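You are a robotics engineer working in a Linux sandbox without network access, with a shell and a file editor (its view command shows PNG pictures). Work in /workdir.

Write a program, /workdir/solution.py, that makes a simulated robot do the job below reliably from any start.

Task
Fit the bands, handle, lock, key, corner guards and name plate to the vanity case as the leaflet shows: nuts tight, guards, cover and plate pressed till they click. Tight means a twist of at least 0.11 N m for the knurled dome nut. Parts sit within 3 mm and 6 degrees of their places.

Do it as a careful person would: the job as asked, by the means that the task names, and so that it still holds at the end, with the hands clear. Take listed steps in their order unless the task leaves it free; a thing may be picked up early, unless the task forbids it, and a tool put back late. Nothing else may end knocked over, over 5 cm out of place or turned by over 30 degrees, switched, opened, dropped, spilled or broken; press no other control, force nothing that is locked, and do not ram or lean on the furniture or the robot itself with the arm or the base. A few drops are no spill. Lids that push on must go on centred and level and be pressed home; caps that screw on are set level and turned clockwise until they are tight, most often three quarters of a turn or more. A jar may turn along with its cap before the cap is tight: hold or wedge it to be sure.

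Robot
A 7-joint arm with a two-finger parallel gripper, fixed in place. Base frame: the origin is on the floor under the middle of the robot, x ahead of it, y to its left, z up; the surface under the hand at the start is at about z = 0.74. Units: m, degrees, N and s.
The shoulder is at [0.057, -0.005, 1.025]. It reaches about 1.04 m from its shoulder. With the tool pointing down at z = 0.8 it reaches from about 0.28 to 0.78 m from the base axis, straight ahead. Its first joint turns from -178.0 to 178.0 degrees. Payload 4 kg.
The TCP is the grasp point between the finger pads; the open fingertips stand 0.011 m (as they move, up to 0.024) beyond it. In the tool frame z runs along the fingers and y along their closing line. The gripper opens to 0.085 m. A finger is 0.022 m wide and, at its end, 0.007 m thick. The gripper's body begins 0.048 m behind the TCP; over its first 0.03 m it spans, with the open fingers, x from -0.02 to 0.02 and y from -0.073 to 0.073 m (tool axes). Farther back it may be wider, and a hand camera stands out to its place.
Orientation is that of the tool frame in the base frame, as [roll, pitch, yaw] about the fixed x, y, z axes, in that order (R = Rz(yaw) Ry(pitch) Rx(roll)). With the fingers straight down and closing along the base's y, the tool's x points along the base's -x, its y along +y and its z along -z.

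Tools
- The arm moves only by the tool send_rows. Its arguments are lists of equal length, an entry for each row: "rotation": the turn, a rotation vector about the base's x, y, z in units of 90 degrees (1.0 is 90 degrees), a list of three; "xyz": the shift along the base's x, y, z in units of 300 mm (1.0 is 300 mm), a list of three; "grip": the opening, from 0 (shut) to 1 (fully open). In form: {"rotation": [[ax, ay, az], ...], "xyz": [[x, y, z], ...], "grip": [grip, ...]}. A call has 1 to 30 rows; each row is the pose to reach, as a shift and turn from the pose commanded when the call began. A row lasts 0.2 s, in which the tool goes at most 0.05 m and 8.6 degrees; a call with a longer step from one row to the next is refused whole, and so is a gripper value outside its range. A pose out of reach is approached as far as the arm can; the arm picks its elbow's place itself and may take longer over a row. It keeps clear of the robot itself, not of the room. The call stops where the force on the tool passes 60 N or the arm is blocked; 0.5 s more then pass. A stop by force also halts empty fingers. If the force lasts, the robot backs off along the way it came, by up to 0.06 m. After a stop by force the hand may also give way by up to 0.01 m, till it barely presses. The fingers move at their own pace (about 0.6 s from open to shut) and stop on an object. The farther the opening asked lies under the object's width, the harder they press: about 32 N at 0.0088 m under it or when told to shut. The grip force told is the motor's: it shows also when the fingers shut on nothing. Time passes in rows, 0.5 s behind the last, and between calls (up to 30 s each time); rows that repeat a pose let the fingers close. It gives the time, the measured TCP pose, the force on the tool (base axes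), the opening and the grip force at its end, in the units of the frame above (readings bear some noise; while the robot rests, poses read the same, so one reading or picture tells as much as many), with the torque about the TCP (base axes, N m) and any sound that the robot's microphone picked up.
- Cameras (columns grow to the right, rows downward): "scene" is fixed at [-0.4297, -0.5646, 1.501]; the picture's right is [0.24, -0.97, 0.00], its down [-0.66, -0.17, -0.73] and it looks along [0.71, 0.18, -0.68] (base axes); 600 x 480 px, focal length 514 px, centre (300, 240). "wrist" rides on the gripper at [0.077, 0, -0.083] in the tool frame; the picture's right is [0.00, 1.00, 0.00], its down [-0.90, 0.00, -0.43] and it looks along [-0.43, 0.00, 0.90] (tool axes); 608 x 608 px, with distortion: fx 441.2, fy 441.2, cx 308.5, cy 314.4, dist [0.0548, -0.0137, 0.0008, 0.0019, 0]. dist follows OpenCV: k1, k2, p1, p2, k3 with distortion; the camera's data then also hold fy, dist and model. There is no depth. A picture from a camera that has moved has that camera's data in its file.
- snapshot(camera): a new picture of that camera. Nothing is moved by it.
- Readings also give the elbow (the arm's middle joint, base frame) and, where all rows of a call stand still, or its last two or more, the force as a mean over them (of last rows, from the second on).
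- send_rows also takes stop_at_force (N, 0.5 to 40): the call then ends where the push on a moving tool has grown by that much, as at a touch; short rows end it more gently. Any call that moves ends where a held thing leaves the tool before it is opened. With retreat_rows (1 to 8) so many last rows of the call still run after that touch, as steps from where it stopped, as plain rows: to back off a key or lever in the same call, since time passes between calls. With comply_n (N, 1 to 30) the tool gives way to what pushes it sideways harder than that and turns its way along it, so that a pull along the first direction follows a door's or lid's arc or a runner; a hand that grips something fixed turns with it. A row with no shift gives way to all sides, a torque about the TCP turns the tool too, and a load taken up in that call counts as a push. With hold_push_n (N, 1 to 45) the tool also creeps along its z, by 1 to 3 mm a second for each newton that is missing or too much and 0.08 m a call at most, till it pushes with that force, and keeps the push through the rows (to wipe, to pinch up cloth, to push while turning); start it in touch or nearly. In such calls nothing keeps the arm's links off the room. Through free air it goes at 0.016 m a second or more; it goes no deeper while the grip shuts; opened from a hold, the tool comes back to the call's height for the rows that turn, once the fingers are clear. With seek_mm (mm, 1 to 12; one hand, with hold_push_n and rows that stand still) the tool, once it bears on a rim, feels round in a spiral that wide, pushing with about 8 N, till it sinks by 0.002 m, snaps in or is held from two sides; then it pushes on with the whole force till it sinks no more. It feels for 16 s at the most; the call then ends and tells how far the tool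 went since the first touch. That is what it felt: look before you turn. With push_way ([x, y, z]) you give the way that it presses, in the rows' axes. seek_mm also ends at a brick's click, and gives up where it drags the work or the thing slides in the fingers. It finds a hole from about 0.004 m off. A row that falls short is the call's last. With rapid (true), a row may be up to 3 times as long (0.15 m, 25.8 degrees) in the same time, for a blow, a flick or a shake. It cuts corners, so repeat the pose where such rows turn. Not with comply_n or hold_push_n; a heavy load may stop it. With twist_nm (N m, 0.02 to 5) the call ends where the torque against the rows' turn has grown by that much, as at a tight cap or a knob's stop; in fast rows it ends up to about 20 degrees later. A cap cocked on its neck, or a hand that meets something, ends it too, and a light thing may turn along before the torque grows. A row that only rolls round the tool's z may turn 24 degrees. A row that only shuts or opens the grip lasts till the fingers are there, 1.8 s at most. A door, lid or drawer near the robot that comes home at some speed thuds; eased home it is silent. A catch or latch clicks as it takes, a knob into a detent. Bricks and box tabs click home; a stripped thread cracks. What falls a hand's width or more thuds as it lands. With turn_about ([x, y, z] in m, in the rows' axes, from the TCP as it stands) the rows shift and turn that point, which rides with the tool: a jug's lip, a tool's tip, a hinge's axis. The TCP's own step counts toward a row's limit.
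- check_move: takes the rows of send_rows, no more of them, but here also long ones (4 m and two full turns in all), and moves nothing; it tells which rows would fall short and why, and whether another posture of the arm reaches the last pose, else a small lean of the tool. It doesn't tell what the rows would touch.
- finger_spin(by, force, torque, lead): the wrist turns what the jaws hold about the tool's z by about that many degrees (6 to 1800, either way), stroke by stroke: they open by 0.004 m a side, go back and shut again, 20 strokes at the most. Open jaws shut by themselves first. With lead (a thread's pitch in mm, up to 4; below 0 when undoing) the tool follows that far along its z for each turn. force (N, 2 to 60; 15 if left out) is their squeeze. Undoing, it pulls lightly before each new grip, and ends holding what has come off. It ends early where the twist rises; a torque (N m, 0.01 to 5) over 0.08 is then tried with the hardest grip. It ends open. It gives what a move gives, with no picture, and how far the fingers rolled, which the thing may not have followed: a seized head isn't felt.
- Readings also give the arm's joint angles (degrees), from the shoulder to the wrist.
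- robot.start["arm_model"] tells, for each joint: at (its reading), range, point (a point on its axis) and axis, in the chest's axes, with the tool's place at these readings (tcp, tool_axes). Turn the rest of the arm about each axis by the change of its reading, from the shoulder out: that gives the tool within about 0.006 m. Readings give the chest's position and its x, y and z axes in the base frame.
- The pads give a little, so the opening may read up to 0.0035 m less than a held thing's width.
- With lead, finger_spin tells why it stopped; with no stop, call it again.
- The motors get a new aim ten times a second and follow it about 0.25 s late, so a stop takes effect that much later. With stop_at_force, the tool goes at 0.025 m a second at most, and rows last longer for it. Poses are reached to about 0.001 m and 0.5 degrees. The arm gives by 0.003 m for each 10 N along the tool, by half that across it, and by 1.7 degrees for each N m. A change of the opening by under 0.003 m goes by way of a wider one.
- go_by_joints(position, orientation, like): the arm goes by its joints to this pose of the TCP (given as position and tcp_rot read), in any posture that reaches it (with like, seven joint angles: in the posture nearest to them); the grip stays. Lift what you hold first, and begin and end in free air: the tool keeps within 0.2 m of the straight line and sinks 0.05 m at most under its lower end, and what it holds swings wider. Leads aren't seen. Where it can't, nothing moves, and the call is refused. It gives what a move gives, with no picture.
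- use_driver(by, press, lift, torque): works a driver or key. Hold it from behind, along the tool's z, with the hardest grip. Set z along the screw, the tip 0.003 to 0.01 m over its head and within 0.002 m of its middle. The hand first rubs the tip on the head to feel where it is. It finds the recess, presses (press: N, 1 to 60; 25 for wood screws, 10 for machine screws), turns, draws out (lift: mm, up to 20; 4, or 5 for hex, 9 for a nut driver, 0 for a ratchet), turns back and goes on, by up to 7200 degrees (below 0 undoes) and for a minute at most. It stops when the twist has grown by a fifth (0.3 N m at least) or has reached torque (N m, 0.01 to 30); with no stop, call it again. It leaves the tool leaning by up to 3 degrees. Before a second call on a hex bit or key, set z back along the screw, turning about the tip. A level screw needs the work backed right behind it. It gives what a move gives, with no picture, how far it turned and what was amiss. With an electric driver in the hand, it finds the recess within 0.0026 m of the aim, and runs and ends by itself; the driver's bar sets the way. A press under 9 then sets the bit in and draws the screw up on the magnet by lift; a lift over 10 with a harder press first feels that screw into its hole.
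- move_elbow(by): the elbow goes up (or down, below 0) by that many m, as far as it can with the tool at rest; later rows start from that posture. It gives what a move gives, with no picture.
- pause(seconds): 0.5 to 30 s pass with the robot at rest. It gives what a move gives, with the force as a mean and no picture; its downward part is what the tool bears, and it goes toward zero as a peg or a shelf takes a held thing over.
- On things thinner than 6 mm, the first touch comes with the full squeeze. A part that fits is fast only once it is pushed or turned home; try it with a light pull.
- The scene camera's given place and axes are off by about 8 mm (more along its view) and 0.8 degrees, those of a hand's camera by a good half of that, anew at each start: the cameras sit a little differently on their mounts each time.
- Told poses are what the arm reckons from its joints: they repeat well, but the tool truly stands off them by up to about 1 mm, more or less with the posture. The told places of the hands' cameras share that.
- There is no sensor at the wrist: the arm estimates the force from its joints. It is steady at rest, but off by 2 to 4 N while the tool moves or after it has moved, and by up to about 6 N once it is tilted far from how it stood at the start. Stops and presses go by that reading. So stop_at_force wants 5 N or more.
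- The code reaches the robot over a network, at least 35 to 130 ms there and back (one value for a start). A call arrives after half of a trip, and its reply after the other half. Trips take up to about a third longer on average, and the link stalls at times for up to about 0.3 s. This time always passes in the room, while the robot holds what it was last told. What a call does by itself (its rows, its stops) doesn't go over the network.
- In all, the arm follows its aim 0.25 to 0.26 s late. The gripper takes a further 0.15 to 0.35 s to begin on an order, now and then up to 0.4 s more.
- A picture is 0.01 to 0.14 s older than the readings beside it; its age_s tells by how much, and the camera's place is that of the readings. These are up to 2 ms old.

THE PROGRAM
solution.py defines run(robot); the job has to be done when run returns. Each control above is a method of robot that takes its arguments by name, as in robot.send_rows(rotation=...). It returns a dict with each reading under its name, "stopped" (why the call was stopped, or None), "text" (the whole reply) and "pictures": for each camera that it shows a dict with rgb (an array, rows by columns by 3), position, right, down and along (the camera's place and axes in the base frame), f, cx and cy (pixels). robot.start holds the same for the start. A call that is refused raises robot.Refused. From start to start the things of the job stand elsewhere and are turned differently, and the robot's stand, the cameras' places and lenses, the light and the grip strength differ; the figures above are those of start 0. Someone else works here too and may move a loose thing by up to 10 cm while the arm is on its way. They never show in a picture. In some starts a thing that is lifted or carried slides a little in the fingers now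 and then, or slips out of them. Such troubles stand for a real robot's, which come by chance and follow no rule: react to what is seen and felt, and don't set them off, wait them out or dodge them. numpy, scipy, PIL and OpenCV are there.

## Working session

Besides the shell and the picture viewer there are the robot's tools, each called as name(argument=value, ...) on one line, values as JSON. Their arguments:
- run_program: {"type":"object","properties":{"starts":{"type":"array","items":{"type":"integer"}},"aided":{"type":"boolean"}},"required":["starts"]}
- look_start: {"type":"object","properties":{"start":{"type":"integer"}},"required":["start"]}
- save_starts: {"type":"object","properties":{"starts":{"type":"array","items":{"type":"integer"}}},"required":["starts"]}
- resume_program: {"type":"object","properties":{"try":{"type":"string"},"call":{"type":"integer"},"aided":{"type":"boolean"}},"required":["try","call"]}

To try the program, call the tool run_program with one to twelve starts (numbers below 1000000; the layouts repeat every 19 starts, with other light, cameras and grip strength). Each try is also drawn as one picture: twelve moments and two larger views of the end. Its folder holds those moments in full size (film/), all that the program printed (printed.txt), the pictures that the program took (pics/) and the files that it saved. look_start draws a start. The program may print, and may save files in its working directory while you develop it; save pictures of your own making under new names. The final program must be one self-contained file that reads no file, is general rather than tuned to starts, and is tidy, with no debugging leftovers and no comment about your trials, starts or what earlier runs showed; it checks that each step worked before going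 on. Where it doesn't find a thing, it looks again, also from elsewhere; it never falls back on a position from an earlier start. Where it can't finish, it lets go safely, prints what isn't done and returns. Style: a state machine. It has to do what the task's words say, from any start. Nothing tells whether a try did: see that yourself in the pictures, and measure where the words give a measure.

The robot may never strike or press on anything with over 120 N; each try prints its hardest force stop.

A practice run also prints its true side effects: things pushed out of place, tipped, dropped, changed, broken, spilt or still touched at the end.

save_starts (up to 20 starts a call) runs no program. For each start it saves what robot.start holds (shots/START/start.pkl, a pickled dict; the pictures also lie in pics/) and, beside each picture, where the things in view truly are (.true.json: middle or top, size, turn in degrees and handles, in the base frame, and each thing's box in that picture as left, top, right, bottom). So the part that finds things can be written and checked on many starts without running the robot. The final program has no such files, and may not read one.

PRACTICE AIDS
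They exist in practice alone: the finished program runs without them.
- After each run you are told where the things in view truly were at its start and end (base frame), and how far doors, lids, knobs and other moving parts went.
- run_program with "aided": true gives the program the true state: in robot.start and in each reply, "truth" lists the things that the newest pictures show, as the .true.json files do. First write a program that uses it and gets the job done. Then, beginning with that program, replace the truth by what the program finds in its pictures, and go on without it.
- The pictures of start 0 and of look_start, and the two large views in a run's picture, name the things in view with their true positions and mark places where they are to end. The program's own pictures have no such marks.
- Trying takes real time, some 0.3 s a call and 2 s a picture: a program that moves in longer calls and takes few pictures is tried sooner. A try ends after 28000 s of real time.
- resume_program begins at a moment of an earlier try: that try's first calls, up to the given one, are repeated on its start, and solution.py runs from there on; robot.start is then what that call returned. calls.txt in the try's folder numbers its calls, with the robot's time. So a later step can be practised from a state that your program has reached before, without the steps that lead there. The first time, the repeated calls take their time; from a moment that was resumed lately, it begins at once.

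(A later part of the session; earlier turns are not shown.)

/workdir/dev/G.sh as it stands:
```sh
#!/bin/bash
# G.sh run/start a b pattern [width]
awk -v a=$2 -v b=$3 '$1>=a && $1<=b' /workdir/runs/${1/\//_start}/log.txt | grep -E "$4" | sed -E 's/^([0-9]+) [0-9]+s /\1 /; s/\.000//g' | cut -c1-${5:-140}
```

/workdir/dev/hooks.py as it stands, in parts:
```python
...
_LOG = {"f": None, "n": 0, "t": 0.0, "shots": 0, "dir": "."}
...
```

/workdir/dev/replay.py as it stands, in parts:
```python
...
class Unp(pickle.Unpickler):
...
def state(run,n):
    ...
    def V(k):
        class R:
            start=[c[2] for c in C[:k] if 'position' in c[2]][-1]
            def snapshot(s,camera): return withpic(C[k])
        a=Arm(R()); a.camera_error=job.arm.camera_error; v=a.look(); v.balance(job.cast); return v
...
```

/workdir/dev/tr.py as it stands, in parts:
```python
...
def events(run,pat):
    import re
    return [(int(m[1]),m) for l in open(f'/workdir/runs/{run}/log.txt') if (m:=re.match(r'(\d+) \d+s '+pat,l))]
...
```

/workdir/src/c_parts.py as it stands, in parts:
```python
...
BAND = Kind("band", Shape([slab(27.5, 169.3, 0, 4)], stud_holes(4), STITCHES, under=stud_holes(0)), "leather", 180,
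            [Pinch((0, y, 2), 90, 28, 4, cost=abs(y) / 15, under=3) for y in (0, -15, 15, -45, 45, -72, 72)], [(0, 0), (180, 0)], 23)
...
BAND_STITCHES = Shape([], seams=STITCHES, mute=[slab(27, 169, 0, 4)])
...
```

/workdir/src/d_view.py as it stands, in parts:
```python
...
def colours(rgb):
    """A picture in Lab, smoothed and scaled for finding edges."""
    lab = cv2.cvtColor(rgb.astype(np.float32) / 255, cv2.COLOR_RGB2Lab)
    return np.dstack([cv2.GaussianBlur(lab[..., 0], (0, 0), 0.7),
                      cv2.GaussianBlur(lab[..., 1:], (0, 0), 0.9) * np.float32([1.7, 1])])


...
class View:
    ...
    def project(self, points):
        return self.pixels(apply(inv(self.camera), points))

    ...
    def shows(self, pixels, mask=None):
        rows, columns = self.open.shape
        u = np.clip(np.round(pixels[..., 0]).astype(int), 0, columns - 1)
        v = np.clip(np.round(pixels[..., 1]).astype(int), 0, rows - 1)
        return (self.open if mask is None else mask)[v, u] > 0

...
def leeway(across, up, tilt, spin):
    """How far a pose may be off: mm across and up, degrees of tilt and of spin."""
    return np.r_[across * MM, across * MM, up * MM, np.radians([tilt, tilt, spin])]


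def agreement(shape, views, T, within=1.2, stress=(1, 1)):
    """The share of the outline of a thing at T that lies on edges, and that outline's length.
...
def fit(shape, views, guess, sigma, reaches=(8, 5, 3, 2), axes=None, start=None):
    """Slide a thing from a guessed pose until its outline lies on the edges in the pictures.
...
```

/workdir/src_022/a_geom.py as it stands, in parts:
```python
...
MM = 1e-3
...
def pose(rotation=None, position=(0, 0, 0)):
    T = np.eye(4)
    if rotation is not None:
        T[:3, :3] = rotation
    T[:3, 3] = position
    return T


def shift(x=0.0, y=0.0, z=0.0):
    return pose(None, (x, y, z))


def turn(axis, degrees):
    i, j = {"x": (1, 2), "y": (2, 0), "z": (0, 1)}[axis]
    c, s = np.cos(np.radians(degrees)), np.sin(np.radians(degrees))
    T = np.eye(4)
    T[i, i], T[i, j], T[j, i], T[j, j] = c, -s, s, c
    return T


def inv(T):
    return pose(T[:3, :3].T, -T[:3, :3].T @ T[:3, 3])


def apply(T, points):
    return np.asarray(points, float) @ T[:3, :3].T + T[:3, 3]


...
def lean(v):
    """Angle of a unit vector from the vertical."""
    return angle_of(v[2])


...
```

View /workdir/pics/a.png

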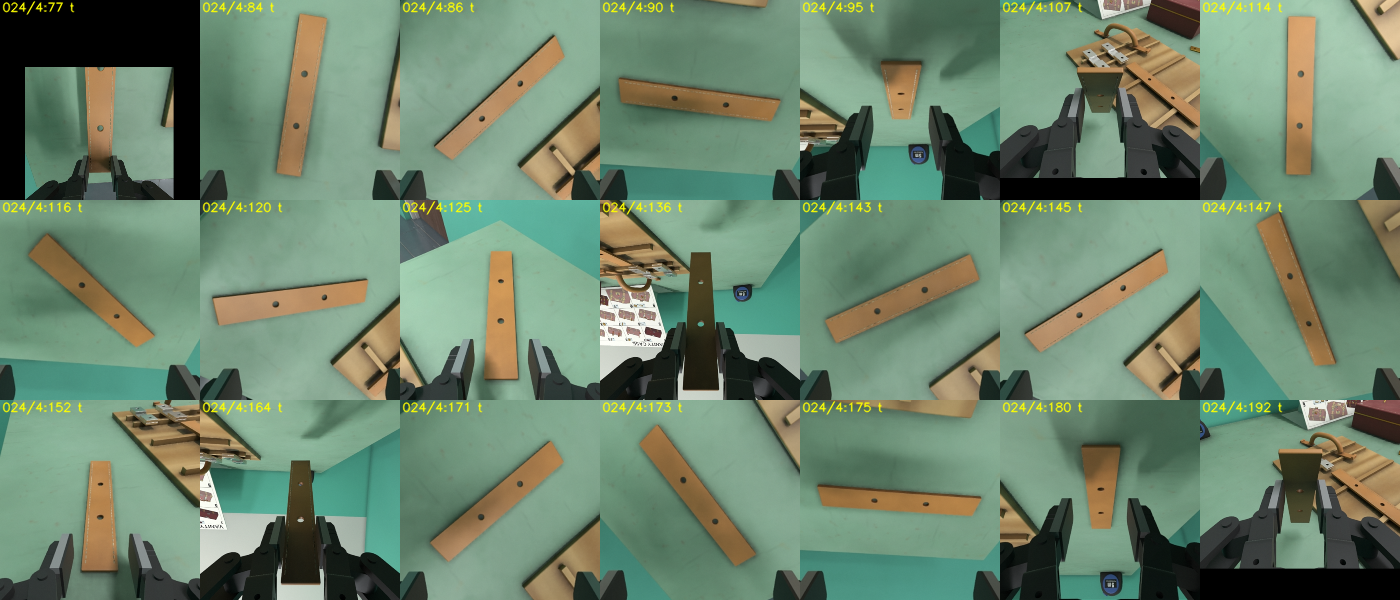

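```bash
cd /workdir && cat src/d_view.py
```

```text
# ---------------------------------------------------------------- pictures

FAINT_EDGE = 4.0
DIRECTIONS = 12


def remembering(count):
    """Keep the last few results of a function of big arrays, which are told apart by their identity."""
    def decorate(function):
        kept = {}

        def call(*arguments):
            key = tuple(map(id, arguments))
            kept[key] = kept.pop(key, None) or (function(*arguments), arguments)
            if len(kept) > count:
                del kept[next(iter(kept))]
            return kept[key][0]
        return call
    return decorate


@remembering(6)
def colours(rgb):
    """A picture in Lab, smoothed and scaled for finding edges."""
    lab = cv2.cvtColor(rgb.astype(np.float32) / 255, cv2.COLOR_RGB2Lab)
    return np.dstack([cv2.GaussianBlur(lab[..., 0], (0, 0), 0.7),
                      cv2.GaussianBlur(lab[..., 1:], (0, 0), 0.9) * np.float32([1.7, 1])])


@remembering(3)
def edge_maps(rgb, mask, slack):
    """For each of several directions, how near every pixel is to an edge within the mask that faces that way."""
    gx = cv2.Sobel(colours(rgb), cv2.CV_32F, 1, 0, scale=0.25)
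    gy = cv2.Sobel(colours(rgb), cv2.CV_32F, 0, 1, scale=0.25)
    xx, yy, xy = (cv2.GaussianBlur(sum(cv2.split(a * b)), (0, 0), 0.8) for a, b in ((gx, gx), (gy, gy), (gx, gy)))
    power = np.hypot(xx - yy, 2 * xy)
    clear = mask * power / (power + FAINT_EDGE ** 2)
    facing = np.arctan2(2 * xy, xx - yy)
    disc = cv2.getStructuringElement(cv2.MORPH_ELLIPSE, (2 * (slack // 2) + 1,) * 2)
    maps = np.empty((DIRECTIONS, *mask.shape), np.uint8)
    for k in range(DIRECTIONS):
        agree = np.maximum(np.cos(facing - 2 * np.pi * k / DIRECTIONS), 0) ** 3
        maps[k] = 255 * cv2.GaussianBlur(cv2.dilate(clear * agree, disc), (0, 0), slack / 2)
    return maps


def ways_of(normals):
    """Which of the edge maps goes with each normal."""
    return np.round(np.arctan2(normals[:, 1], normals[:, 0]) / np.pi * DIRECTIONS).astype(int) % DIRECTIONS


class View:
    """One picture with the pose of its camera."""

    def __init__(self, picture):
        axes = np.c_[picture["right"], picture["down"], picture["along"]]
        self.camera = pose(Rotation.from_matrix(axes).as_matrix(), picture["position"])
        self.tool, self.fingers = None, []
        self.focal = np.array([picture["f"], picture.get("fy", picture["f"])])
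        self.centre = np.array([picture["cx"], picture["cy"]]) - 0.5
        self.lens = np.array(picture.get("dist", np.zeros(5)), float)
        self.rgb = np.ascontiguousarray(picture["rgb"], np.uint8)
        self.whole = np.pad(np.ones(np.subtract(self.rgb.shape[:2], (8, 6)), np.uint8), ((5, 3), (3, 3)))
        self.open = self.whole.copy()
        self.screens = []
        self.cast, self._materials = np.zeros(2), {}

    @property
    def eye(self):
        return self.camera[:3, 3]

    def pixels(self, points):
        """Where points given in the camera's frame show."""
        xy = np.clip(points[..., :2] / np.maximum(points[..., 2:], 1e-3), -1.5, 1.5)
        x, y = xy[..., 0], xy[..., 1]
        k1, k2, p1, p2, k3 = self.lens
        r = x * x + y * y
        scale = 1 + r * (k1 + r * (k2 + r * k3))
        return np.stack([x * scale + 2 * p1 * x * y + p2 * (r + 2 * x * x),
                         y * scale + p1 * (r + 2 * y * y) + 2 * p2 * x * y], -1) * self.focal + self.centre

    def project(self, points):
        return self.pixels(apply(inv(self.camera), points))

    def scale(self, place):
        """Pixels to the metre at a place."""
        return self.focal[0] / np.linalg.norm(place - self.eye)

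    def rays(self, pixels):
        flat = (np.asarray(pixels, float).reshape(-1, 1, 2) - self.centre) / self.focal
        xy = cv2.undistortPoints(flat, np.eye(3), self.lens).reshape(-1, 2)
        rays = unit(np.c_[xy, np.ones(len(xy))]) @ self.camera[:3, :3].T
        return rays.reshape(*np.shape(pixels)[:-1], 3)

    def on_level(self, pixels, z):
        rays = self.rays(pixels)
        return self.eye + rays * (z - self.eye[2]) / np.minimum(rays[..., 2:], -1e-3)

    def cover_of(self, solids):
        """The mask of the pixels that convex solids cover."""
        mask = np.zeros_like(self.whole)
        for corners in solids:
            cv2.fillConvexPoly(mask, cv2.convexHull(np.round(self.project(corners)).astype(np.int32)), 1)
        return mask

    def halo_of(self, solids, width=3):
        return cv2.dilate(self.cover_of(solids), np.ones((2 * width + 1,) * 2, np.uint8))

    def screened(self, screens, mask=None):
        """The same picture, in which these solids hide what is behind them and only the mask counts."""
        view = copy.copy(self)
        view.screens, view.open = screens, self.open if mask is None else mask
        return view

    def among_fingers(self, screens):
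        """The same picture, for a thing in the hand."""
        return self.screened(screens + [planes_of(corners) for corners in self.fingers], self.whole)

    def without_edges_of(self, things):
        """The same picture, in which the outlines of these things do not count."""
        mask = self.open.copy()
        for thing in things:
            seen = self.outline(thing.shape, thing.pose)[0]
            ends = thing.shape.point[seen, None] + [[-0.5], [0.5]] * thing.shape.along[seen, None]
            cv2.polylines(mask, np.round(self.project(apply(thing.pose, ends))).astype(np.int32), False, 0, 3)
        return self.screened(self.screens, mask)

    def traced(self, mask):
        """The same picture, with no edges but those of a mask."""
        view = copy.copy(self)
        view.rgb = np.dstack([cv2.GaussianBlur(np.uint8(80 + 88 * mask), (0, 0), 0.7)] * 3)
        return view

    def tints(self):
        """For each pixel the logarithms of red over green, of green over blue, and of green."""
        red, green, blue = cv2.split(np.log(cv2.GaussianBlur(self.rgb.astype(np.float32), (0, 0), 0.8) + 8))
        return np.array([red - green - self.cast[0], green - blue - self.cast[1], green], np.float32)

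    def balance(self, cast):
        self.cast, self._materials = cast, {}

    def material(self, name):
        """The mask of the pixels that have the colour of a material."""
        if not self._materials:
            red, yellow, light = self.tints()
            warm = (red > 0.08) & (yellow > 0.25) & (yellow - red < 0.4) & (red - yellow < 0.1)
            green = np.uint8((red < -0.09) & (yellow > 0.07) & (yellow < 0.4) & (light > 3.6))
            _, labels, stats, _ = cv2.connectedComponentsWithStats(green)
            expanse = cv2.dilate(green & (stats[labels, 4] > 0.03 * green.size), np.ones((5, 5), np.uint8))
            brass = yellow - np.maximum(red, 0) > 0.42
            pale = (red < 0.14) & (yellow < 0.28) & (yellow > 0) & (light > 4.3) & (expanse == 0)
            paper = (np.abs(red) <= 0.08) & (np.abs(yellow - 0.11) < 0.1) & (light > 4.7)
            masks = dict(
                table=green & (red > -0.3) & (light > 4.2), red=np.uint8(red - yellow > 0.27), wood=np.uint8(warm),
                print=self._sheets(paper, red > 0.08),
                brass=self._patches(brass), label=self._patches((yellow - np.maximum(red, 0) > 0.33) | pale | (light > 5.45)),
                leather=self._patches(warm & (red > 0.28)),
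                dark=self._patches((yellow < 0.04 + np.clip(-red / 2, 0, 0.05)) & (red < 0.08) & (light < 4.9)),
                steel=self._patches(pale))
            self._materials.update({key: np.packbits(mask) for key, mask in masks.items()})
        return np.unpackbits(self._materials[name], count=self.open.size).reshape(self.open.shape)

    def _patches(self, mask):
        """The mask with its specks left out and its holes filled."""
        mask = cv2.morphologyEx(np.uint8(mask), cv2.MORPH_CLOSE, np.ones((3, 3))) & self.open
        outlines, _ = cv2.findContours(mask, cv2.RETR_EXTERNAL, cv2.CHAIN_APPROX_SIMPLE)
        small = [line for line in outlines if cv2.contourArea(line) < 0.06 * mask.size]
        return cv2.morphologyEx(cv2.drawContours(mask, small, -1, 1, -1), cv2.MORPH_OPEN, np.ones((5, 5)))

    def _sheets(self, paper, ink):
        """The mask of the big patches of paper that have drawings on them."""
        sheets = np.zeros_like(self.whole)
        for line in cv2.findContours(np.uint8(paper), cv2.RETR_EXTERNAL, cv2.CHAIN_APPROX_SIMPLE)[0]:
            if cv2.contourArea(line) > 0.004 * paper.size:
                sheet = cv2.fillConvexPoly(np.zeros_like(sheets), cv2.convexHull(line), 1) > 0
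                sheets[sheet] |= ink[sheet].mean() > 0.05 and (paper | ink)[sheet].mean() > 0.75
        return sheets

    def shows(self, pixels, mask=None):
        rows, columns = self.open.shape
        u = np.clip(np.round(pixels[..., 0]).astype(int), 0, columns - 1)
        v = np.clip(np.round(pixels[..., 1]).astype(int), 0, rows - 1)
        return (self.open if mask is None else mask)[v, u] > 0

    def outline(self, shape, T):
        """The edge samples of a thing at T that show: indices, pixels, normals, weights (px)."""
        seen, weight = shape.edges_from(apply(inv(T), self.eye))
        points = apply(T, shape.point[seen])
        pixels = self.project(points)
        along = self.project(points + shape.along[seen] @ T[:3, :3].T) - pixels
        keep = self.shows(pixels)
        for planes in self.screens:
            keep &= ~shadowed(planes, points, self.eye, 0.0)
        weight = weight * np.linalg.norm(along, axis=1)
        return seen[keep], pixels[keep], unit(along[keep, ::-1] * (1, -1)), weight[keep]

    def edges_near(self, pixels, normals, bright, reach):
        """For each sample the likeliest edge across it: its offset (px) and how clear it is (0 to 1)."""
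        step = 0.5 if reach < 6 else 1.0
        lag = round(1 / step)
        offsets = np.arange(-reach - 3, reach + 3.01, step)
        grid = pixels[:, None] + offsets[:, None] * normals[:, None]
        sideways = (normals[:, ::-1] * (1, -1))[:, None]
        profile = sum(cv2.remap(colours(self.rgb), (grid + k * sideways).astype(np.float32), None, cv2.INTER_CUBIC,
                                borderMode=cv2.BORDER_REPLICATE) for k in (-1.5, 0, 1.5)) / 3
        strength = np.linalg.norm(np.roll(profile, -lag, 1) - np.roll(profile, lag, 1), axis=2)
        pale = profile[..., 0] - 0.3 * profile[..., 1]
        flanks = np.roll(pale, 3 * lag, 1), np.roll(pale, -3 * lag, 1)
        ridge = (pale - sum(flanks) / 2) * (pale > np.maximum(*flanks) + 0.5)
        strength = np.where(bright[:, None], np.maximum(2 * ridge, 0), strength)
        before, after = np.roll(strength, 1, 1), np.roll(strength, -1, 1)
        clear = strength ** 2 / (strength ** 2 + FAINT_EDGE ** 2)
        peak = (strength >= before) & (strength > after) & (np.abs(offsets) <= reach)
        liking = peak * clear * strength ** 0.25 * np.exp(-(offsets / reach) ** 2)
        pick = np.arange(len(pixels)), liking.argmax(axis=1)
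        bend = np.minimum(before[pick] + after[pick] - 2 * strength[pick], -1e-6)
        between_steps = np.clip((before[pick] - after[pick]) / (2 * bend), -0.5, 0.5)
        return offsets[pick[1]] + step * between_steps, clear[pick] * peak[pick]


# ---------------------------------------------------------------- fitting shapes to pictures

@dataclass
class Fit:
    pose: np.ndarray
    score: float = 0.0      # the share of the outline that lies on edges
    length: float = 0.0     # the length of outline that shows (px)


def leeway(across, up, tilt, spin):
    """How far a pose may be off: mm across and up, degrees of tilt and of spin."""
    return np.r_[across * MM, across * MM, up * MM, np.radians([tilt, tilt, spin])]


def agreement(shape, views, T, within=1.2, stress=(1, 1)):
    """The share of the outline of a thing at T that lies on edges, and that outline's length.

    stress is how much the edges count that face along the picture's rows and along its columns.
    """
    on_edge = length = 0.0
    for view in views:
        seen, pixels, normals, weight = view.outline(shape, T)
        if len(seen):
            offset, clear = view.edges_near(pixels, normals, shape.bright[seen], 3)
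            weight = weight * np.linalg.norm(normals * stress, axis=1)
            on_edge += np.sum(weight * clear * np.exp(-0.5 * (offset / within) ** 2))
            length += weight.sum()
    return on_edge / max(length, 1.0), length


def nearness(shape, view, T):
    """A rough measure of how near the outline of a thing at T is to edges that run its way."""
    _, pixels, normals, weight = view.outline(shape, T)
    u, v = np.round(pixels).astype(int).T
    return weight @ edge_maps(view.rgb, view.open, 7)[ways_of(normals), v, u] / (weight.sum() + 30)


def fit(shape, views, guess, sigma, reaches=(8, 5, 3, 2), axes=None, start=None):
    """Slide a thing from a guessed pose until its outline lies on the edges in the pictures.

    sigma is the leeway of the guess, taken in the frame axes (at first the base's, through the thing).
    """
    axes = shift(*apply(guess, shape.middle)) if axes is None else axes
    local = inv(axes) @ guess
    step = np.zeros(6)
    if start is not None:
        away = inv(axes) @ start @ inv(local)
        step = np.r_[away[:3, 3], rotvec(away)]
    prior = np.diag(1 / np.square(sigma))
    for reach in reaches:
        here = axes @ nudge(step)
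        nearby = [axes @ nudge(step + d) for d in np.eye(6) * 1e-5]
        rows = []
        for view in views:
            seen, pixels, normals, weight = view.outline(shape, here @ local)
            if len(seen) < 4:
                continue
            offset, clear = view.edges_near(pixels, normals, shape.bright[seen], reach)
            points = apply(local, shape.point[seen])
            slopes = np.einsum("kij,ij->ik", view.project(np.array([apply(T, points) for T in nearby])) - pixels, normals)
            rows.append(np.c_[slopes / 1e-5, offset, weight * clear])
        if not rows:
            break
        table = np.vstack(rows)
        slopes, offset, weight = table[:, :6], table[:, 6], table[:, 7] * EDGE_WORTH
        change = np.zeros(6)
        for scale in (1.0, 0.6, 0.4, 0.3, 0.3):
            trust = weight / (1 + ((offset - slopes @ change) / (scale * reach)) ** 2) ** 1.5
            normal_matrix = slopes.T @ (slopes * trust[:, None]) + prior
            change = np.linalg.solve(normal_matrix, slopes.T @ (trust * offset) - prior @ step)
        step = step + change
    T = axes @ nudge(step) @ local
    return Fit(T, *agreement(shape, views, T))


EDGE_WORTH = 0.5


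def votes(maps, pixels, layers, size):
    """For each shift of the pixels by up to size, the sum over them of their layers of the maps."""
    total = np.zeros(size[::-1], np.uint16)
    for (u, v), layer in zip(np.round(pixels).astype(int).tolist(), layers.tolist()):
        patch = maps[layer, max(v, 0):max(v + size[1], 0), max(u, 0):max(u + size[0], 0)]
        top, left = max(-v, 0), max(-u, 0)
        total[top:top + patch.shape[0], left:left + patch.shape[1]] += patch
    return total


def stencil(shape, view, T, count):
    """So many pixels spread evenly along the outline of a thing at T, and the ways that it faces there."""
    _, pixels, normals, weight = view.outline(shape, T)
    even = np.searchsorted(np.cumsum(weight), (np.arange(count * (len(weight) > 7)) + 0.5) / count * weight.sum())
    return pixels[even], ways_of(normals[even])


def distinct(shape, fits, count):
    """The best few of the fits that differ from each other."""
    chosen = []
    for found in sorted(fits, key=lambda f: -f.score):
        if len(chosen) < count and all(distance > 0.3 * shape.radius or angle > 20
                                       for distance, angle in (gap(found.pose, other.pose) for other in chosen)):
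            chosen.append(found)
    return chosen


def search(shape, view, guesses, radius, slack=3, count=3, mask=None):
    """Shift each guessed pose sideways by up to radius (m); give the few that lie best on edges within the mask."""
    maps = edge_maps(view.rgb, view.open if mask is None else mask, slack)
    fits = []
    for T in guesses:
        pixels, ways = stencil(shape, view, T, 90)
        middle = apply(T, shape.middle)
        span = int(radius * view.scale(middle)) + 1
        _, best, _, place = cv2.minMaxLoc(votes(maps, pixels - span, ways, (2 * span + 1,) * 2))
        if best:
            fits.append(Fit(moved(T, view.on_level(view.project(middle) + place - span, middle[2]) - middle), best))
    return distinct(shape, fits, count)


def hunt(shape, views, patches, attitudes, places, floor, count):
    """Try a thing in each attitude with its middle at each place; give the few poses that all pictures agree on best.

    Its outline should lie on edges, its inside on the patches of its colour, and its foot not under the floor.
    """
    boards, inner = [], shape.inner_points(20)
    for view, patch in zip(views, patches):
        slack = 2 * round(max(0.0015, shape.radius / 30) * view.scale(places.mean(axis=0))) + 1
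        maps = np.vstack([edge_maps(view.rgb, view.open, slack), [cv2.blur(255 * patch, (slack, slack))]])
        cells = np.round(view.project(places) / 2).astype(int)
        corner, size = cells.min(axis=0), np.ptp(cells, axis=0) + 1
        boards.append((view.screened([], np.ones_like(view.open)), maps[:, ::2, ::2].copy(), corner, tuple(size),
                       (cells - corner) @ (1, size[0])))
    fits, middle, heights = [], places.mean(axis=0), np.float32(places[:, 2] - floor)
    for attitude in attitudes:
        T, total = moved(attitude, middle), 0
        for view, maps, corner, size, cells in boards:
            pixels, ways = stencil(shape, view, T, 60)
            pixels = np.vstack([pixels, view.project(apply(T, inner))]) - view.project(middle)
            total = total + votes(maps, pixels / 2 + corner, np.r_[ways, [DIRECTIONS] * len(inner)], size).take(cells)
        total *= heights > -apply(attitude, shape.corners)[:, 2].min() - 0.12 * shape.radius
        fits.append(Fit(moved(attitude, places[total.argmax()]), float(total.max())))
    return distinct(shape, fits, count)
```

```bash
cd /workdir && cat dev/replay.py | head -50; cat > dev/t46.py <<'E'
"stitch profile on all band INSPECTs"
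from tr import *
import re
def stitch(views,T):
    out=[]
    for view in views:
        z=4*(apply(inv(T),view.eye)[2]>0)
        grid=np.dstack(np.meshgrid(np.arange(-13,13.1,0.25),np.arange(-75,75,0.5),z))*MM
        px=view.project(apply(T,grid)); ok=view.shows(px).all(axis=1)
        if ok.sum()<60: continue
        lab=cv2.remap(colours(view.rgb),np.float32(px[ok]),None,cv2.INTER_CUBIC).mean(axis=0)
        pale=lab[:,0]-0.3*lab[:,1]
        ridge=pale[5:-5]-np.maximum(pale[:-10],pale[10:])
        r2=pale[5:-5]-(pale[:-10]+pale[10:])/2
        out.append((round(float(ridge[:6].max()),1),round(float(ridge[-6:].max()),1)))
    return out
for R in sys.argv[1:]:
  for d in sorted(glob.glob(f'/workdir/runs/{R}_start*')):
    run=os.path.basename(d)
    for n,m in events(run,'== PLAN band'):
        job=state(run,n); 
        import pickle
        ks=[k for k in job.shots if k<=n][-(2+job.part.fallen):]
        vs=[job.V(k) for k in ks]; T=job.part.pose
        print(run,n,round(lean(T[:3,2])),stitch(vs,T), round(agreement(BAND_STITCHES,vs,T if T[2,2]>0 else T@shift(z=0.004)@turn('y',180))[0],2))
E
./py dev/t46.py 024 022 021
```

```text
"replay(run, upto) -> Job after the recorded calls; pictures come from the run's pics/"
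from lib import *
import lib, sys
class End(BaseException): pass
def calls_of(run):
    C=pickle.load(open(f'/workdir/runs/{run}/calls.pkl','rb')); files=[f for f in sorted(glob.glob(f'/workdir/runs/{run}/pics/*.png'),key=lambda f:int(os.path.basename(f).split('_')[0])) if '/000_' not in f]
    for c,f in zip([c for c in C if c[0]=='snapshot'],files): c[2]['file']=f
    return C
def withpic(c):
    r=dict(c[2]); cam=c[1]['camera']; r['pictures']={cam:dict(r['pictures'][cam],rgb=np.array(Image.open(r['file']).convert('RGB')))}; return r
class Fake:
    class Refused(Exception): pass
    def __init__(s,run,upto=10**9): s.C=calls_of(run); s.start=s.C[0][2]; s.i=0; s.n=0; s.upto=upto
    def __getattr__(s,name):
        def call(**kw):
            s.i+=1
            if s.i>=len(s.C) or s.n>=s.upto: raise End()
            c=s.C[s.i]
            if c[0]!=name: print('diverged at',s.n,name,c[0]); raise End()
            if isinstance(c[2],str): raise s.Refused(c[2])
            s.n+=1; lib._LOG['n']=s.n
            return withpic(c) if name=='snapshot' else c[2]
        return call
class Unp(pickle.Unpickler):
    def persistent_load(s,k): return None if k=='-' else eval(k,vars(lib))
def state(run,n):
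    "the job as it stood at the last change of state at or before call n; job.V(k) is the view taken as call k"
    import io
    S=[x for x in pickle.load(open(f'/workdir/runs/{run}/states.pkl','rb')) if x[0]<=n][-1]; d=Unp(io.BytesIO(S[2])).load(); memo={}
    def build(x):
        if id(x) in memo: return memo[id(x)]
        if isinstance(x,dict) and '__c' in x:
            o=memo[id(x)]=object.__new__(getattr(lib,x['__c'])); o.__dict__.update({k:build(v) for k,v in x.items() if k!='__c'}); return o
        if isinstance(x,(list,tuple)): o=memo[id(x)]=type(x)(map(build,x)); return o
        return x
    job=build(d); C=[c for c in calls_of(run) if not isinstance(c[2],str)]
    def V(k):
        class R:
            start=[c[2] for c in C[:k] if 'position' in c[2]][-1]
            def snapshot(s,camera): return withpic(C[k])
        a=Arm(R()); a.camera_error=job.arm.camera_error; v=a.look(); v.balance(job.cast); return v
    job.V=V; job.C=C; job.shots=[k for k,c in enumerate(C) if c[0]=='snapshot' and c[1]['camera']=='wrist']; job.at=S[:2]; lib._LOG['print']=True
    if run<'022' and job.table is not None:
        f=f'/workdir/runs/{run}/leaflet.npy'
        if not os.path.exists(f): lib._LOG['print']=False; np.save(f,find_leaflet([V(k) for k in job.shots if k<=34],job.table.level)[0].pose); lib._LOG['print']=True
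        job.table.fixtures[1:]=[Thing(LEAFLET_STAND,np.load(f))]
    return job
024_start17 38 0 [(2.3, 3.0), (1.7, 2.2)] 0.45
024_start17 64 9 [(3.4, 3.2), (5.2, 4.1), (-1.7, 0.9)] 0.51
024_start17 89 2 [(3.1, 2.6), (4.6, 3.2)] 0.6
024_start17 118 2 [(2.0, 2.1), (3.6, 3.6), (3.1, 5.1)] 0.62
024_start4 38 0 [(1.9, 1.9), (0.7, 1.2)] 0.35
024_start4 64 5 [(1.4, 3.7), (0.8, 2.3), (-0.1, 1.1)] 0.5
024_start4 90 180 [(1.4, 2.2), (-1.3, 1.4), (3.8, 1.4)] 0.39
024_start4 120 180 [(-0.2, -0.1), (0.0, -0.3), (-0.2, 0.0)] 0.02
024_start4 147 180 [(1.8, 1.6), (-0.9, 0.9), (3.6, 1.7)] 0.36
024_start4 175 180 [(-0.6, -0.0), (-0.0, -0.1), (-0.3, -0.9)] 0.02
024_start4 205 180 [(1.8, 1.6), (1.4, 3.1), (0.8, -1.0)] 0.31
024_start4 231 180 [(0.7, 1.9), (-2.1, 1.5), (4.5, 1.1)] 0.37
024_start4 236 0 [(3.6, 2.5), (2.3, 1.1)] 0.53
024_start4 263 3 [(2.2, 1.8), (3.2, 2.5)] 0.65
024_start4 289 2 [(1.2, -0.1), (1.5, -0.1), (1.0, -0.9)] 0.35
024_start4 317 0 [(1.7, 2.0), (1.0, 0.0), (2.8, 2.9)] 0.41
024_start9 40 0 [(3.0, 4.6), (2.9, 2.4)] 0.65
024_start9 68 7 [(4.5, 3.3), (5.8, 4.1), (3.1, 3.2)] 0.73
024_start9 96 0 [(2.4, 3.1), (2.3, 1.3)] 0.43
024_start9 122 3 [(2.7, 2.6), (1.6, 1.7), (3.3, 4.2)] 0.58
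024_start9 146 0 [(4.3, 3.9), (2.4, 2.2)] 0.64
022_start0 38 180 [(2.0, 1.7), (3.9, 2.9)] 0.44
022_start0 114 180 [(1.9, 1.8), (1.8, 1.8)] 0.36
022_start0 150 175 [(-0.1, -0.2), (-0.0, -0.3)] 0.03
022_start0 161 175 [(-0.0, -0.2), (-0.1, -0.1)] 0.04
022_start0 198 171 [(2.4, 2.0), (2.3, 2.3)] 0.44
022_start10 38 180 [(3.2, 2.6), (5.5, 4.8)] 0.59
022_start10 127 180 [(3.8, 3.0), (3.0, 2.7)] 0.58
022_start10 233 180 [(5.2, 5.7), (3.2, 1.0)] 0.56
022_start10 255 90 [(4.1, 2.8), (-0.1, -0.0)] 0.64
022_start10 280 180 [(-0.0, -0.3), (-0.0, -0.0)] 0.02
022_start10 314 180 [(-0.0, -0.1), (-0.1, -0.1)] 0.02
022_start10 345 9 [(5.6, 5.9), (4.9, 5.7)] 0.81
022_start12 38 180 [(2.5, 2.3), (4.5, 3.7)] 0.52
022_start12 63 90 [(0.1, -0.1), (2.3, 4.2)] 0.01
022_start12 78 90 [(-0.1, -0.3), (2.7, 4.7)] 0.63
022_start12 100 180 [(-0.2, -0.1), (0.1, -0.3)] 0.04
022_start12 139 174 [(2.3, 2.2), (3.1, 4.4)] 0.57
022_start12 166 180 [(0.9, 1.0), (0.8, 1.6)] 0.44
022_start12 191 90 [(-0.1, -0.1), (2.3, 5.1)] 0.01
022_start12 206 90 [(-0.0, -0.1), (2.4, 4.5)] 0.57
022_start12 221 168 [(-0.2, -0.1), (-0.0, -0.1)] 0.03
022_start17 38 180 [(2.5, 2.5), (2.8, 2.2)] 0.39
022_start17 99 180 [(2.2, 1.8), (3.4, 2.5)] 0.44
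022_start17 132 175 [(-0.1, -0.0), (-0.1, -0.1)] 0.02
022_start17 168 167 [(2.5, 2.4), (4.3, 5.3)] 0.6
022_start17 206 170 [(-0.1, -0.0), (0.1, 0.0)] 0.04
022_start17 241 160 [(5.6, 4.3), (3.3, 4.0)] 0.66
022_start2 38 180 [(2.7, 1.9), (4.2, 3.5)] 0.53
022_start2 129 180 [(1.9, 1.9), (2.9, 2.5)] 0.41
022_start2 153 90 [(-0.0, -0.1), (3.5, 4.9)] 0.72
022_start2 166 90 [(-0.0, -0.0), (-0.3, -0.0)] 0.0
022_start2 188 172 [(-0.2, -0.0), (-0.1, -0.3)] 0.04
022_start2 193 180 [(-0.1, -0.0), (-0.1, -0.0)] 0.03
022_start2 217 90 [(4.7, 4.1), (-0.1, 0.0)] 0.0
022_start2 242 180 [(0.9, 1.6), (1.5, 0.6)] 0.3
022_start2 268 90 [(2.8, 2.5), (4.2, -0.7)] 0.0
022_start2 290 171 [(-0.2, 0.1), (-0.1, -0.3)] 0.05
022_start4 38 180 [(2.1, 1.8), (3.7, 3.1)] 0.47
022_start4 63 90 [(-0.1, -0.1), (4.3, 3.8)] 0.66
022_start4 76 90 [(-0.1, -0.1), (4.1, 3.4)] 0.66
022_start4 102 0 [(1.2, 1.6), (3.7, 3.4)] 0.61
022_start4 126 0 [(2.7, 2.3), (4.1, 2.7)] 0.64
022_start4 150 162 [(2.0, 3.3), (3.3, 5.5)] 0.64
022_start4 184 172 [(-0.1, -0.0), (-0.3, -0.0)] 0.01
022_start4 218 180 [(1.8, 1.9), (2.8, 2.6)] 0.47
022_start4 258 180 [(0.0, -0.2), (0.1, -0.0)] 0.03
022_start4 284 90 [(5.0, 3.3), (-1.4, 0.0)] 0.0
021_start10 194 0 [(2.5, 2.4), (3.5, 4.5)] 0.59
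021_start10 218 0 [(3.6, 3.9), (3.0, 3.5)] 0.66
021_start11 134 0 [(2.4, 1.0), (2.5, 2.6)] 0.48
021_start11 156 0 [(2.1, 2.6), (2.3, 2.6)] 0.51
021_start12 175 0 [(2.6, 1.8), (2.8, 2.8)] 0.51
021_start12 199 0 [(2.5, 2.9), (2.7, 2.9)] 0.57
021_start12 220 0 [(2.7, 2.3), (3.3, 2.1)] 0.53
021_start12 236 0 [(3.0, 1.9), (2.3, 1.5)] 0.53
021_start12 252 0 [(2.9, 1.5), (3.2, 2.2)] 0.45
021_start12 269 0 [(3.5, 2.9), (2.2, 1.5)] 0.65
021_start12 285 0 [(3.0, 1.7), (4.6, 3.0)] 0.62
021_start12 298 0 [(2.8, 1.9), (3.0, 2.4)] 0.57
021_start12 311 0 [(2.7, 2.3), (2.2, 1.6)] 0.57
021_start12 327 0 [(3.4, 1.9), (1.9, 1.5)] 0.53
021_start12 343 0 [(2.7, 1.6), (3.4, 2.6)] 0.62
021_start13 200 10 [(2.4, 2.6), (4.3, 4.6)] 0.61
021_start13 224 0 [(3.6, 3.2), (2.6, 2.3)] 0.62
021_start14 231 0 [(1.8, 0.9), (1.1, 3.1)] 0.43
021_start14 253 0 [(2.3, 2.0), (3.5, 3.2)] 0.58
021_start15 157 0 [(3.3, 4.1), (2.5, 3.2)] 0.62
021_start15 200 0 [(2.4, 3.5), (6.2, 4.7)] 0.68
021_start16 138 0 [(2.7, 2.4), (1.7, 0.7)] 0.48
021_start16 162 0 [(1.8, 1.8), (1.9, 2.5)] 0.49
021_start5 160 0 [(1.6, 1.7), (2.4, 2.9)] 0.49
021_start5 184 0 [(2.4, 2.0), (3.7, 3.6)] 0.61
021_start6 198 0 [(2.4, 3.9), (2.4, 3.3)] 0.57
021_start6 221 0 [(1.5, 2.5), (2.3, 2.8)] 0.5
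021_start7 202 0 [(2.7, 2.9), (2.1, 2.1)] 0.56
021_start7 224 0 [(2.4, 2.6), (2.3, 3.0)] 0.56
021_start8 162 0 [(3.3, 3.4), (2.4, 2.1)] 0.57
021_start8 185 0 [(1.9, 2.5), (2.6, 2.4)] 0.48
```

```bash
cd /workdir && cat > dev/t46.py <<'E'
"stitch measure on all band INSPECTs"
from tr import *
lib._LOG['print']=False
res=[]
for R in sys.argv[1:]:
  for d in sorted(glob.glob(f'/workdir/runs/{R}_start*')):
    run=os.path.basename(d)
    for n,m in events(run,'== PLAN band'):
        job=state(run,n)
        ks=[k for k in job.shots if k<=n][-(2+job.part.fallen):]
        vs=[job.V(k) for k in ks]; T=job.part.pose
        if 30<lean(T[:3,2])<150: continue
        F=shift(z=0.004)@turn('y',180); top=T if T[2,2]>0 else T@F
        a=fit(BAND.shape,vs,top,leeway(6,6,6,8),(10,8,5,3,2)); b=fit(BAND.shape,vs,top@F,leeway(6,6,6,8),(10,8,5,3,2))
        res.append((round(agreement(BAND_STITCHES,vs,a.pose)[0],2),round(agreement(BAND_STITCHES,vs,b.pose@F)[0],2)))
print(sorted((float(a),float(b)) for a,b in res))
E
./py dev/t46.py 024 022; dev/G.sh 024/17 398 452 'DROP|match|grasp nut|SETBACK|held Fit|SQUEEZE|onward|heard' 200;  dev/G.sh 024/17 420 426 '' 200; dev/G.sh 024/4 531 560 'DROP|match|grasp |SETBACK|held Fit|SQUEEZE|onward|heard' 200;  dev/G.sh 024/4 553 559 '' 200; dev/G.sh 024/1 48 136 'DROP|match|ransack|grasp |SETBACK|held Fit|SQUEEZE|onward|heard' 200; dev/G.sh 024/1 127 135 '' 200
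```

```text
[(0.02, 0.01), (0.02, 0.02), (0.02, 0.02), (0.03, 0.03), (0.03, 0.03), (0.03, 0.03), (0.03, 0.03), (0.04, 0.03), (0.04, 0.04), (0.04, 0.04), (0.04, 0.05), (0.06, 0.03), (0.06, 0.05), (0.18, 0.03), (0.19, 0.02), (0.31, 0.28), (0.32, 0.29), (0.35, 0.34), (0.38, 0.34), (0.39, 0.37), (0.41, 0.38), (0.42, 0.31), (0.42, 0.4), (0.45, 0.45), (0.48, 0.33), (0.49, 0.34), (0.5, 0.39), (0.5, 0.4), (0.5, 0.46), (0.5, 0.47), (0.5, 0.47), (0.51, 0.46), (0.51, 0.47), (0.55, 0.48), (0.57, 0.44), (0.58, 0.38), (0.58, 0.51), (0.59, 0.41), (0.59, 0.54), (0.6, 0.36), (0.6, 0.58), (0.61, 0.58), (0.61, 0.59), (0.62, 0.57), (0.62, 0.59), (0.63, 0.51), (0.64, 0.51), (0.64, 0.53), (0.64, 0.63), (0.65, 0.4), (0.65, 0.6), (0.67, 0.64), (0.69, 0.57), (0.7, 0.66), (0.73, 0.63), (0.81, 0.77)]
400 DROP nut [515.3 -64.8 939.1 y-45.2 t179.9]
400 SETBACK INSERT nut chaos
414 match nut Fit(0.75 507 [531.6 -62.3 834.1 y106.0 t86.5])
414 grasp nut 18 [5.8 21.6 11.2 y-105.0 t126.0] 30 3.434 inf None [419.3 -321.4 755.0 y-17.8 t33.4]
422 SQUEEZE nut 18 16.513 38.606 10 17.500
425 SETBACK SET_ASIDE nut the part has slipped out of the fingers
440 match nut Fit(0.73 503 [532.1 -76.2 834.2 y95.6 t86.3])
440 grasp nut 18 [-5.7 21.3 11.7 y-75.0 t126.0] 30 3.447 inf None [419.8 -321.3 755.5 y-25.4 t32.1]
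448 SQUEEZE nut 18 16.970 34.923 10 17.800
420    . send_rows 1  w30.8 F [1.9 1.3 0.6] Mz -0.170 z869.9 q 6,59,1,53,17,100,3 
421    . send_rows 5 {'stop_at_force': 8} w30.8 F [ 2.9  2.9 -0.4] Mz -0.110 z855.9 q 5,59,1,57,17,97,3 
421 at grasp [0.23 -0.04 -0.06 | -0.2 -0.1 -0.2]
422    . send_rows 1  w17.5 F [ 2.3  1.4 -0.2] Mz -0.090 z855.6 q 5,59,1,57,17,97,3 
422 SQUEEZE nut 18 16.513 38.606 10 17.500
423    . send_rows 7 {'stop_at_force': 8} w17.5 F [ 2.5  0.3 -1.2] Mz -0.270 z885.7 q 5,57,1,56,17,100,4 
423 == SET_ASIDE nut
424    . send_rows 3  w7.7 F [ 2.8  1.6 -0.9] Mz 0.020 z970.7 q 5,52,2,50,18,110,8 
425    . go_by_joints 0  w7.7 F [ 2.7  2.1 -1.2] Mz 0.060 z970.3 q 5,52,2,49,18,110,8  thing left the tool; the commanded pose is now the measured o
425 SETBACK SET_ASIDE nut the part has slipped out of the fingers
425 == RECOVER nut
426    . pause 0 {'seconds': 0.5} w7.7 F [ 2.6  2.4 -1.4] Mz 0.050 z970.3 q 5,52,2,49,18,110,8 
426 == CHOOSE nut
426 mem (284 2675) 00:59:11 268.756
426 == SEARCH nut
532    . send_rows 4  w35.9 F [ 0.   0.8 -0.2] Mz -0.070 z948.9 q -46,42,1,61,-1,76,-81  heard=thud, thud
533 DROP bridge [463.4 -432.5 949.3 y-129.4 t179.9]
533 SETBACK PICK bridge chaos
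547 match bridge Fit(0.83 1838 [593.2 -247.1 768.3 y5.8 t102.5])
547 onward 1.254 [-0.0 0.0 29.2 y90.0 t180.0] [330.0 -330.0 740.6 y-140.7 t0.4]
547 grasp bridge 19.500 [-18.4 0.0 20.6 y-180.0 t102.0] 31.500 3.694 7.978 None [328.5 -331.2 746.2 y-140.7 t34.9]
552 before grasp Fit(0.80 2606 [593.2 -247.1 768.3 y6.2 t102.6]) (0.842 767.750)
554 at grasp [0.35 -0.10 0.69 | 0.1 -0.1 0.1]
555 SQUEEZE bridge 19.500 34.529 27.925 10 22.100
558    . go_by_joints 0  w9.1 F [ 1.2  0.5 -0.5] Mz -0.070 z865.6 q -30,27,3,108,-7,32,88  thing left the tool; the commanded pose is now the measured o heard=thud
558 SETBACK SET_ASIDE bridge the part has slipped out of the fingers
553    . send_rows 1  w31.7 F [0.3 1.2 0.4] Mz -0.130 z797.5 q -45,46,-7,95,-38,32,126 
554    . send_rows 5 {'stop_at_force': 8} w31.7 F [-0.3  1.4  0.3] Mz 0.010 z780.8 q -44,48,-7,94,-40,31,127 
554 at grasp [0.35 -0.10 0.69 | 0.1 -0.1 0.1]
555    . send_rows 1  w22.1 F [ 0.3  1.  -0.2] Mz 0.040 z782.0 q -44,48,-7,94,-40,31,127 
555 SQUEEZE bridge 19.500 34.529 27.925 10 22.100
556    . send_rows 7 {'stop_at_force': 8} w22.1 F [ 1.3  0.5 -1.6] Mz -0.090 z811.8 q -44,45,-6,94,-38,34,124 
556 == SET_ASIDE bridge
557    . send_rows 4  w22.1 F [-0.3  1.  -0.7] Mz -0.020 z910.8 q -40,35,0,89,-34,47,115 
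558    . go_by_joints 0  w9.1 F [ 1.2  0.5 -0.5] Mz -0.070 z865.6 q -30,27,3,108,-7,32,88  thing left the tool; the commanded pose is now the measured o heard=thud
558 SETBACK SET_ASIDE bridge the part has slipped out of the fingers
558 == RECOVER bridge
559    . pause 0 {'seconds': 0.5} w9.1 F [ 1.1  0.9 -0.2] Mz -0.120 z865.5 q -30,27,3,108,-7,32,88 
559 == CHOOSE bridge
559 mem (287 3220) 01:06:02 408.274
559 == SEARCH bridge
49    . send_rows 4  w27.3 F [-1.2  0.6  0.2] Mz -0.090 z900.6 q -95,55,1,45,-5,67,20  heard=thud
50 DROP lock barrel [9.0 -716.1 900.1 y-76.8 t167.9]
50 SETBACK PICK lock barrel chaos
58 ransack lock barrel Fit(0.51 649 [-3.5 -701.9 757.0 y120.4 t114.2])
58 ransack lock barrel Fit(0.47 440 [-196.2 -784.6 749.3 y131.5 t61.3])
58 ransack lock barrel Fit(0.24 684 [-151.7 -852.6 740.5 y-48.8 t41.5])
58 ransack lock barrel Fit(0.50 214 [-82.8 -888.4 763.9 y135.4 t134.4])
66 match lock barrel Fit(0.49 1196 [-3.4 -702.0 757.1 y120.7 t115.0])
66 SETBACK INSPECT lock barrel the lock barrel is not where it was
73 ransack lock barrel Fit(0.51 925 [-3.6 -702.3 756.7 y120.7 t114.7])
73 ransack lock barrel Fit(0.18 368 [-185.5 -592.2 751.2 y90.4 t114.3])
73 ransack lock barrel Fit(0.32 180 [-147.4 -830.5 755.9 y127.8 t125.2])
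73 ransack lock barrel Fit(0.53 179 [-207.4 -763.2 759.4 y-66.5 t122.1])
79 match lock barrel Fit(0.37 1326 [-233.2 -758.3 747.8 y134.9 t100.5])
79 SETBACK INSPECT lock barrel the lock barrel is not where it was
86 ransack lock barrel Fit(0.47 696 [-3.3 -702.0 756.6 y121.1 t114.2])
86 ransack lock barrel Fit(0.34 716 [-89.0 -509.8 754.3 y137.6 t57.9])
86 ransack lock barrel Fit(0.36 469 [-240.7 -761.4 752.9 y9.9 t89.9])
86 ransack lock barrel Fit(0.17 391 [-170.5 -577.2 752.7 y119.0 t99.2])
114 ransack lock barrel Fit(0.72 873 [-3.2 -702.1 757.0 y120.3 t114.6])
120 match lock barrel Fit(0.70 1215 [-3.4 -702.4 756.6 y120.3 t114.5])
120 onward 1.719 [0.0 0.0 35.2 y0.0 t180.0] [-120.03 -610.10 740.17 | -0.6 0.1 -19.1]
120 grasp lock barrel 18 [-16.5 -0.0 -4.5 y180.0 t60.0] 30 8.916 inf None [-114.5 -612.2 751.9 y-18.0 t53.3]
125 before grasp Fit(0.67 1493 [-3.4 -702.4 757.2 y121.4 t115.0]) (0.749 270.456)
127 at grasp [-0.16 0.52 0.35 | -0.2 -0.0 0.1]
128 SQUEEZE lock barrel 18 21.287 5.004 10 18
133 held Fit(0.56 237 [-123.5 -609.5 779.7 y-17.5 t66.5]) [-11.69 -0.03 -4.29 | 0.0 -13.3 -0.0] alt 0.375 0.335 0.471
134 SETBACK SET_ASIDE lock barrel the part has slipped out of the fingers
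127    . send_rows 5 {'stop_at_force': 8} w29.7 F [-0.3  1.   1.4] Mz -0.190 z773.7 q -96,67,-1,41,-1,66,38 
127 at grasp [-0.16 0.52 0.35 | -0.2 -0.0 0.1]
128    . send_rows 1  w18.0 F [-0.8  0.5  1.4] Mz -0.220 z774.1 q -96,67,-1,41,-1,66,38 
128 SQUEEZE lock barrel 18 21.287 5.004 10 18
129    . send_rows 7 {'stop_at_force': 8} w18.0 F [ 0.4 -1.1 -0.5] Mz -0.150 z804.3 q -96,65,-1,40,-1,69,38 
129 == SET_ASIDE lock barrel
130    . send_rows 4  w18.0 F [ 0.1  0.7 -0.6] Mz -0.100 z909.6 q -96,62,0,28,-2,85,37 
131    . go_by_joints 0  w18.0 F [-1.4  0.1  0.5] Mz -0.410 z909.8 q -132,71,-1,41,-57,99,119 
132    . send_rows 4  w14.1 F [-2.3 -0.7  1.6] Mz -0.190 z798.3 q -132,82,-2,37,-56,95,125 
133 held Fit(0.56 237 [-123.5 -609.5 779.7 y-17.5 t66.5]) [-11.69 -0.03 -4.29 | 0.0 -13.3 -0.0] alt 0.375 0.335 0.471
133 SLID lock barrel
134    . send_rows 2  w7.2 F [-2.4  0.7  0.5] Mz -0.500 z796.2 q -132,83,-1,37,-56,95,125 in row 1: the held thing left the tool; the commanded pose is 
134 SETBACK SET_ASIDE lock barrel the part has slipped out of the fingers
134 == RECOVER lock barrel
135    . pause 0 {'seconds': 0.5} w7.2 F [-3.2  0.7  0.9] Mz -0.470 z796.9 q -132,83,-2,37,-56,95,125 
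135 == CHOOSE lock barrel
135 mem (276 2722) 00:50:35 146.288
135 == SEARCH lock barrel
```

```bash
cd /workdir && for s in 1 3 4 9 17; do echo "#$s"; dev/G.sh 024/$s 0 999 'DROP|left the tool' 150 | sed -E 's/F \[.*Mz [-0-9.]+//; s/q [-0-9,]+//; s/; the commanded.*measured o//'; done; ls runs/024_start4 runs/022_start4; grep -l "dropped" runs/02*/*.txt | head -20
```

```text
#1
50 DROP lock barrel [9.0 -716.1 900.1 y-76.8 t167.9]
134    . send_rows 2  w7.2  z796.2  in row 1: the held thing left the tool; the commanded pose i
185 DROP name plate [370.8 -563.5 911.2 y-135.0 t174.0]
220 DROP name plate [299.8 -536.3 894.6 y-134.8 t179.6]
269    . go_by_joints 0  w13.5  z911.8   thing left the tool
327 DROP name plate [237.2 -577.3 931.7 y-134.8 t179.5]
383 DROP lock cover [351.8 -530.6 942.9 y0.4 t179.9]
413 DROP lock cover [302.8 -530.7 932.2 y-134.9 t179.7]
464 DROP key [152.0 -586.7 881.0 y-135.2 t178.6]
#3
48    . send_rows 10  w2.9  z928.9  in row 10: the held thing left the tool; the commanded pose is
70    . send_rows 5  w2.2  z934.3  in row 5: the held thing left the tool; the commanded pose is 
95 DROP lock barrel [423.2 -204.0 898.2 y-33.7 t179.9]
146 DROP name plate [498.3 -190.3 941.4 y-73.2 t179.9]
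178 DROP name plate [509.7 -233.8 928.5 y10.0 t179.9]
205    . go_by_joints 0  w14.4  z910.9   thing left the tool
239 DROP name plate [540.8 -45.7 951.0 y9.6 t179.2]
289 DROP lock cover [405.4 -124.1 922.7 y-89.0 t174.0]
344 DROP lock cover [460.3 -109.9 899.8 y9.8 t178.3]
397 DROP key [470.0 -246.2 941.2 y-61.5 t179.8]
423    . send_rows 6  w18.4  z970.4  in row 6: the held thing left the tool; the commanded pose is  h
#4
50 DROP band [501.2 -342.1 909.2 y-40.9 t180.0]
275 DROP band [526.0 -338.3 956.2 y-39.7 t179.8]
353 DROP saddle [669.8 -194.7 920.2 y-44.8 t179.9]
376    . go_by_joints 0  w12.5  z910.7   thing left the tool
428 DROP saddle [678.5 -192.8 948.9 y-39.6 t179.9]
481 DROP bridge [452.0 -305.0 947.6 y73.2 t179.9]
533 DROP bridge [463.4 -432.5 949.3 y-129.4 t179.9]
558    . go_by_joints 0  w9.1  z865.6   thing left the tool; the commanded pose is now the measured
635 DROP nut [339.2 -432.9 893.1 y-24.8 t179.9]
665 DROP nut [449.9 -421.9 907.1 y-9.4 t179.8]
#9
52 DROP band [386.0 577.0 899.1 y171.5 t179.8]
108 DROP band [389.4 515.2 910.3 y110.4 t179.8]
231 DROP handle [603.1 442.8 928.2 y78.3 t163.8]
310 DROP handle [573.2 386.2 945.9 y20.1 t180.0]
#17
50 DROP band [438.6 322.6 895.8 y-7.2 t179.9]
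104 DROP band [453.9 198.3 824.7 y104.6 t179.8]
157 DROP saddle [525.4 208.3 886.6 y-23.0 t179.9]
212 DROP saddle [519.6 198.7 923.0 y104.8 t179.9]
263 DROP bridge [636.2 221.8 898.7 y24.9 t180.0]
315 DROP bridge [619.8 217.3 848.4 y14.5 t180.0]
369 DROP nut [501.7 -161.1 907.1 y7.8 t179.9]
400 DROP nut [515.3 -64.8 939.1 y-45.2 t179.9]
425    . go_by_joints 0  w7.7  z970.3   thing left the tool
runs/022_start4:
calls.pkl
calls.txt
film
film.png
log.txt
pics
printed.txt
shots.pkl
solution.py
states.pkl

runs/024_start4:
calls.pkl
calls.txt
film
film.png
log.txt
pics
printed.txt
shots.pkl
solution.py
states.pkl
```

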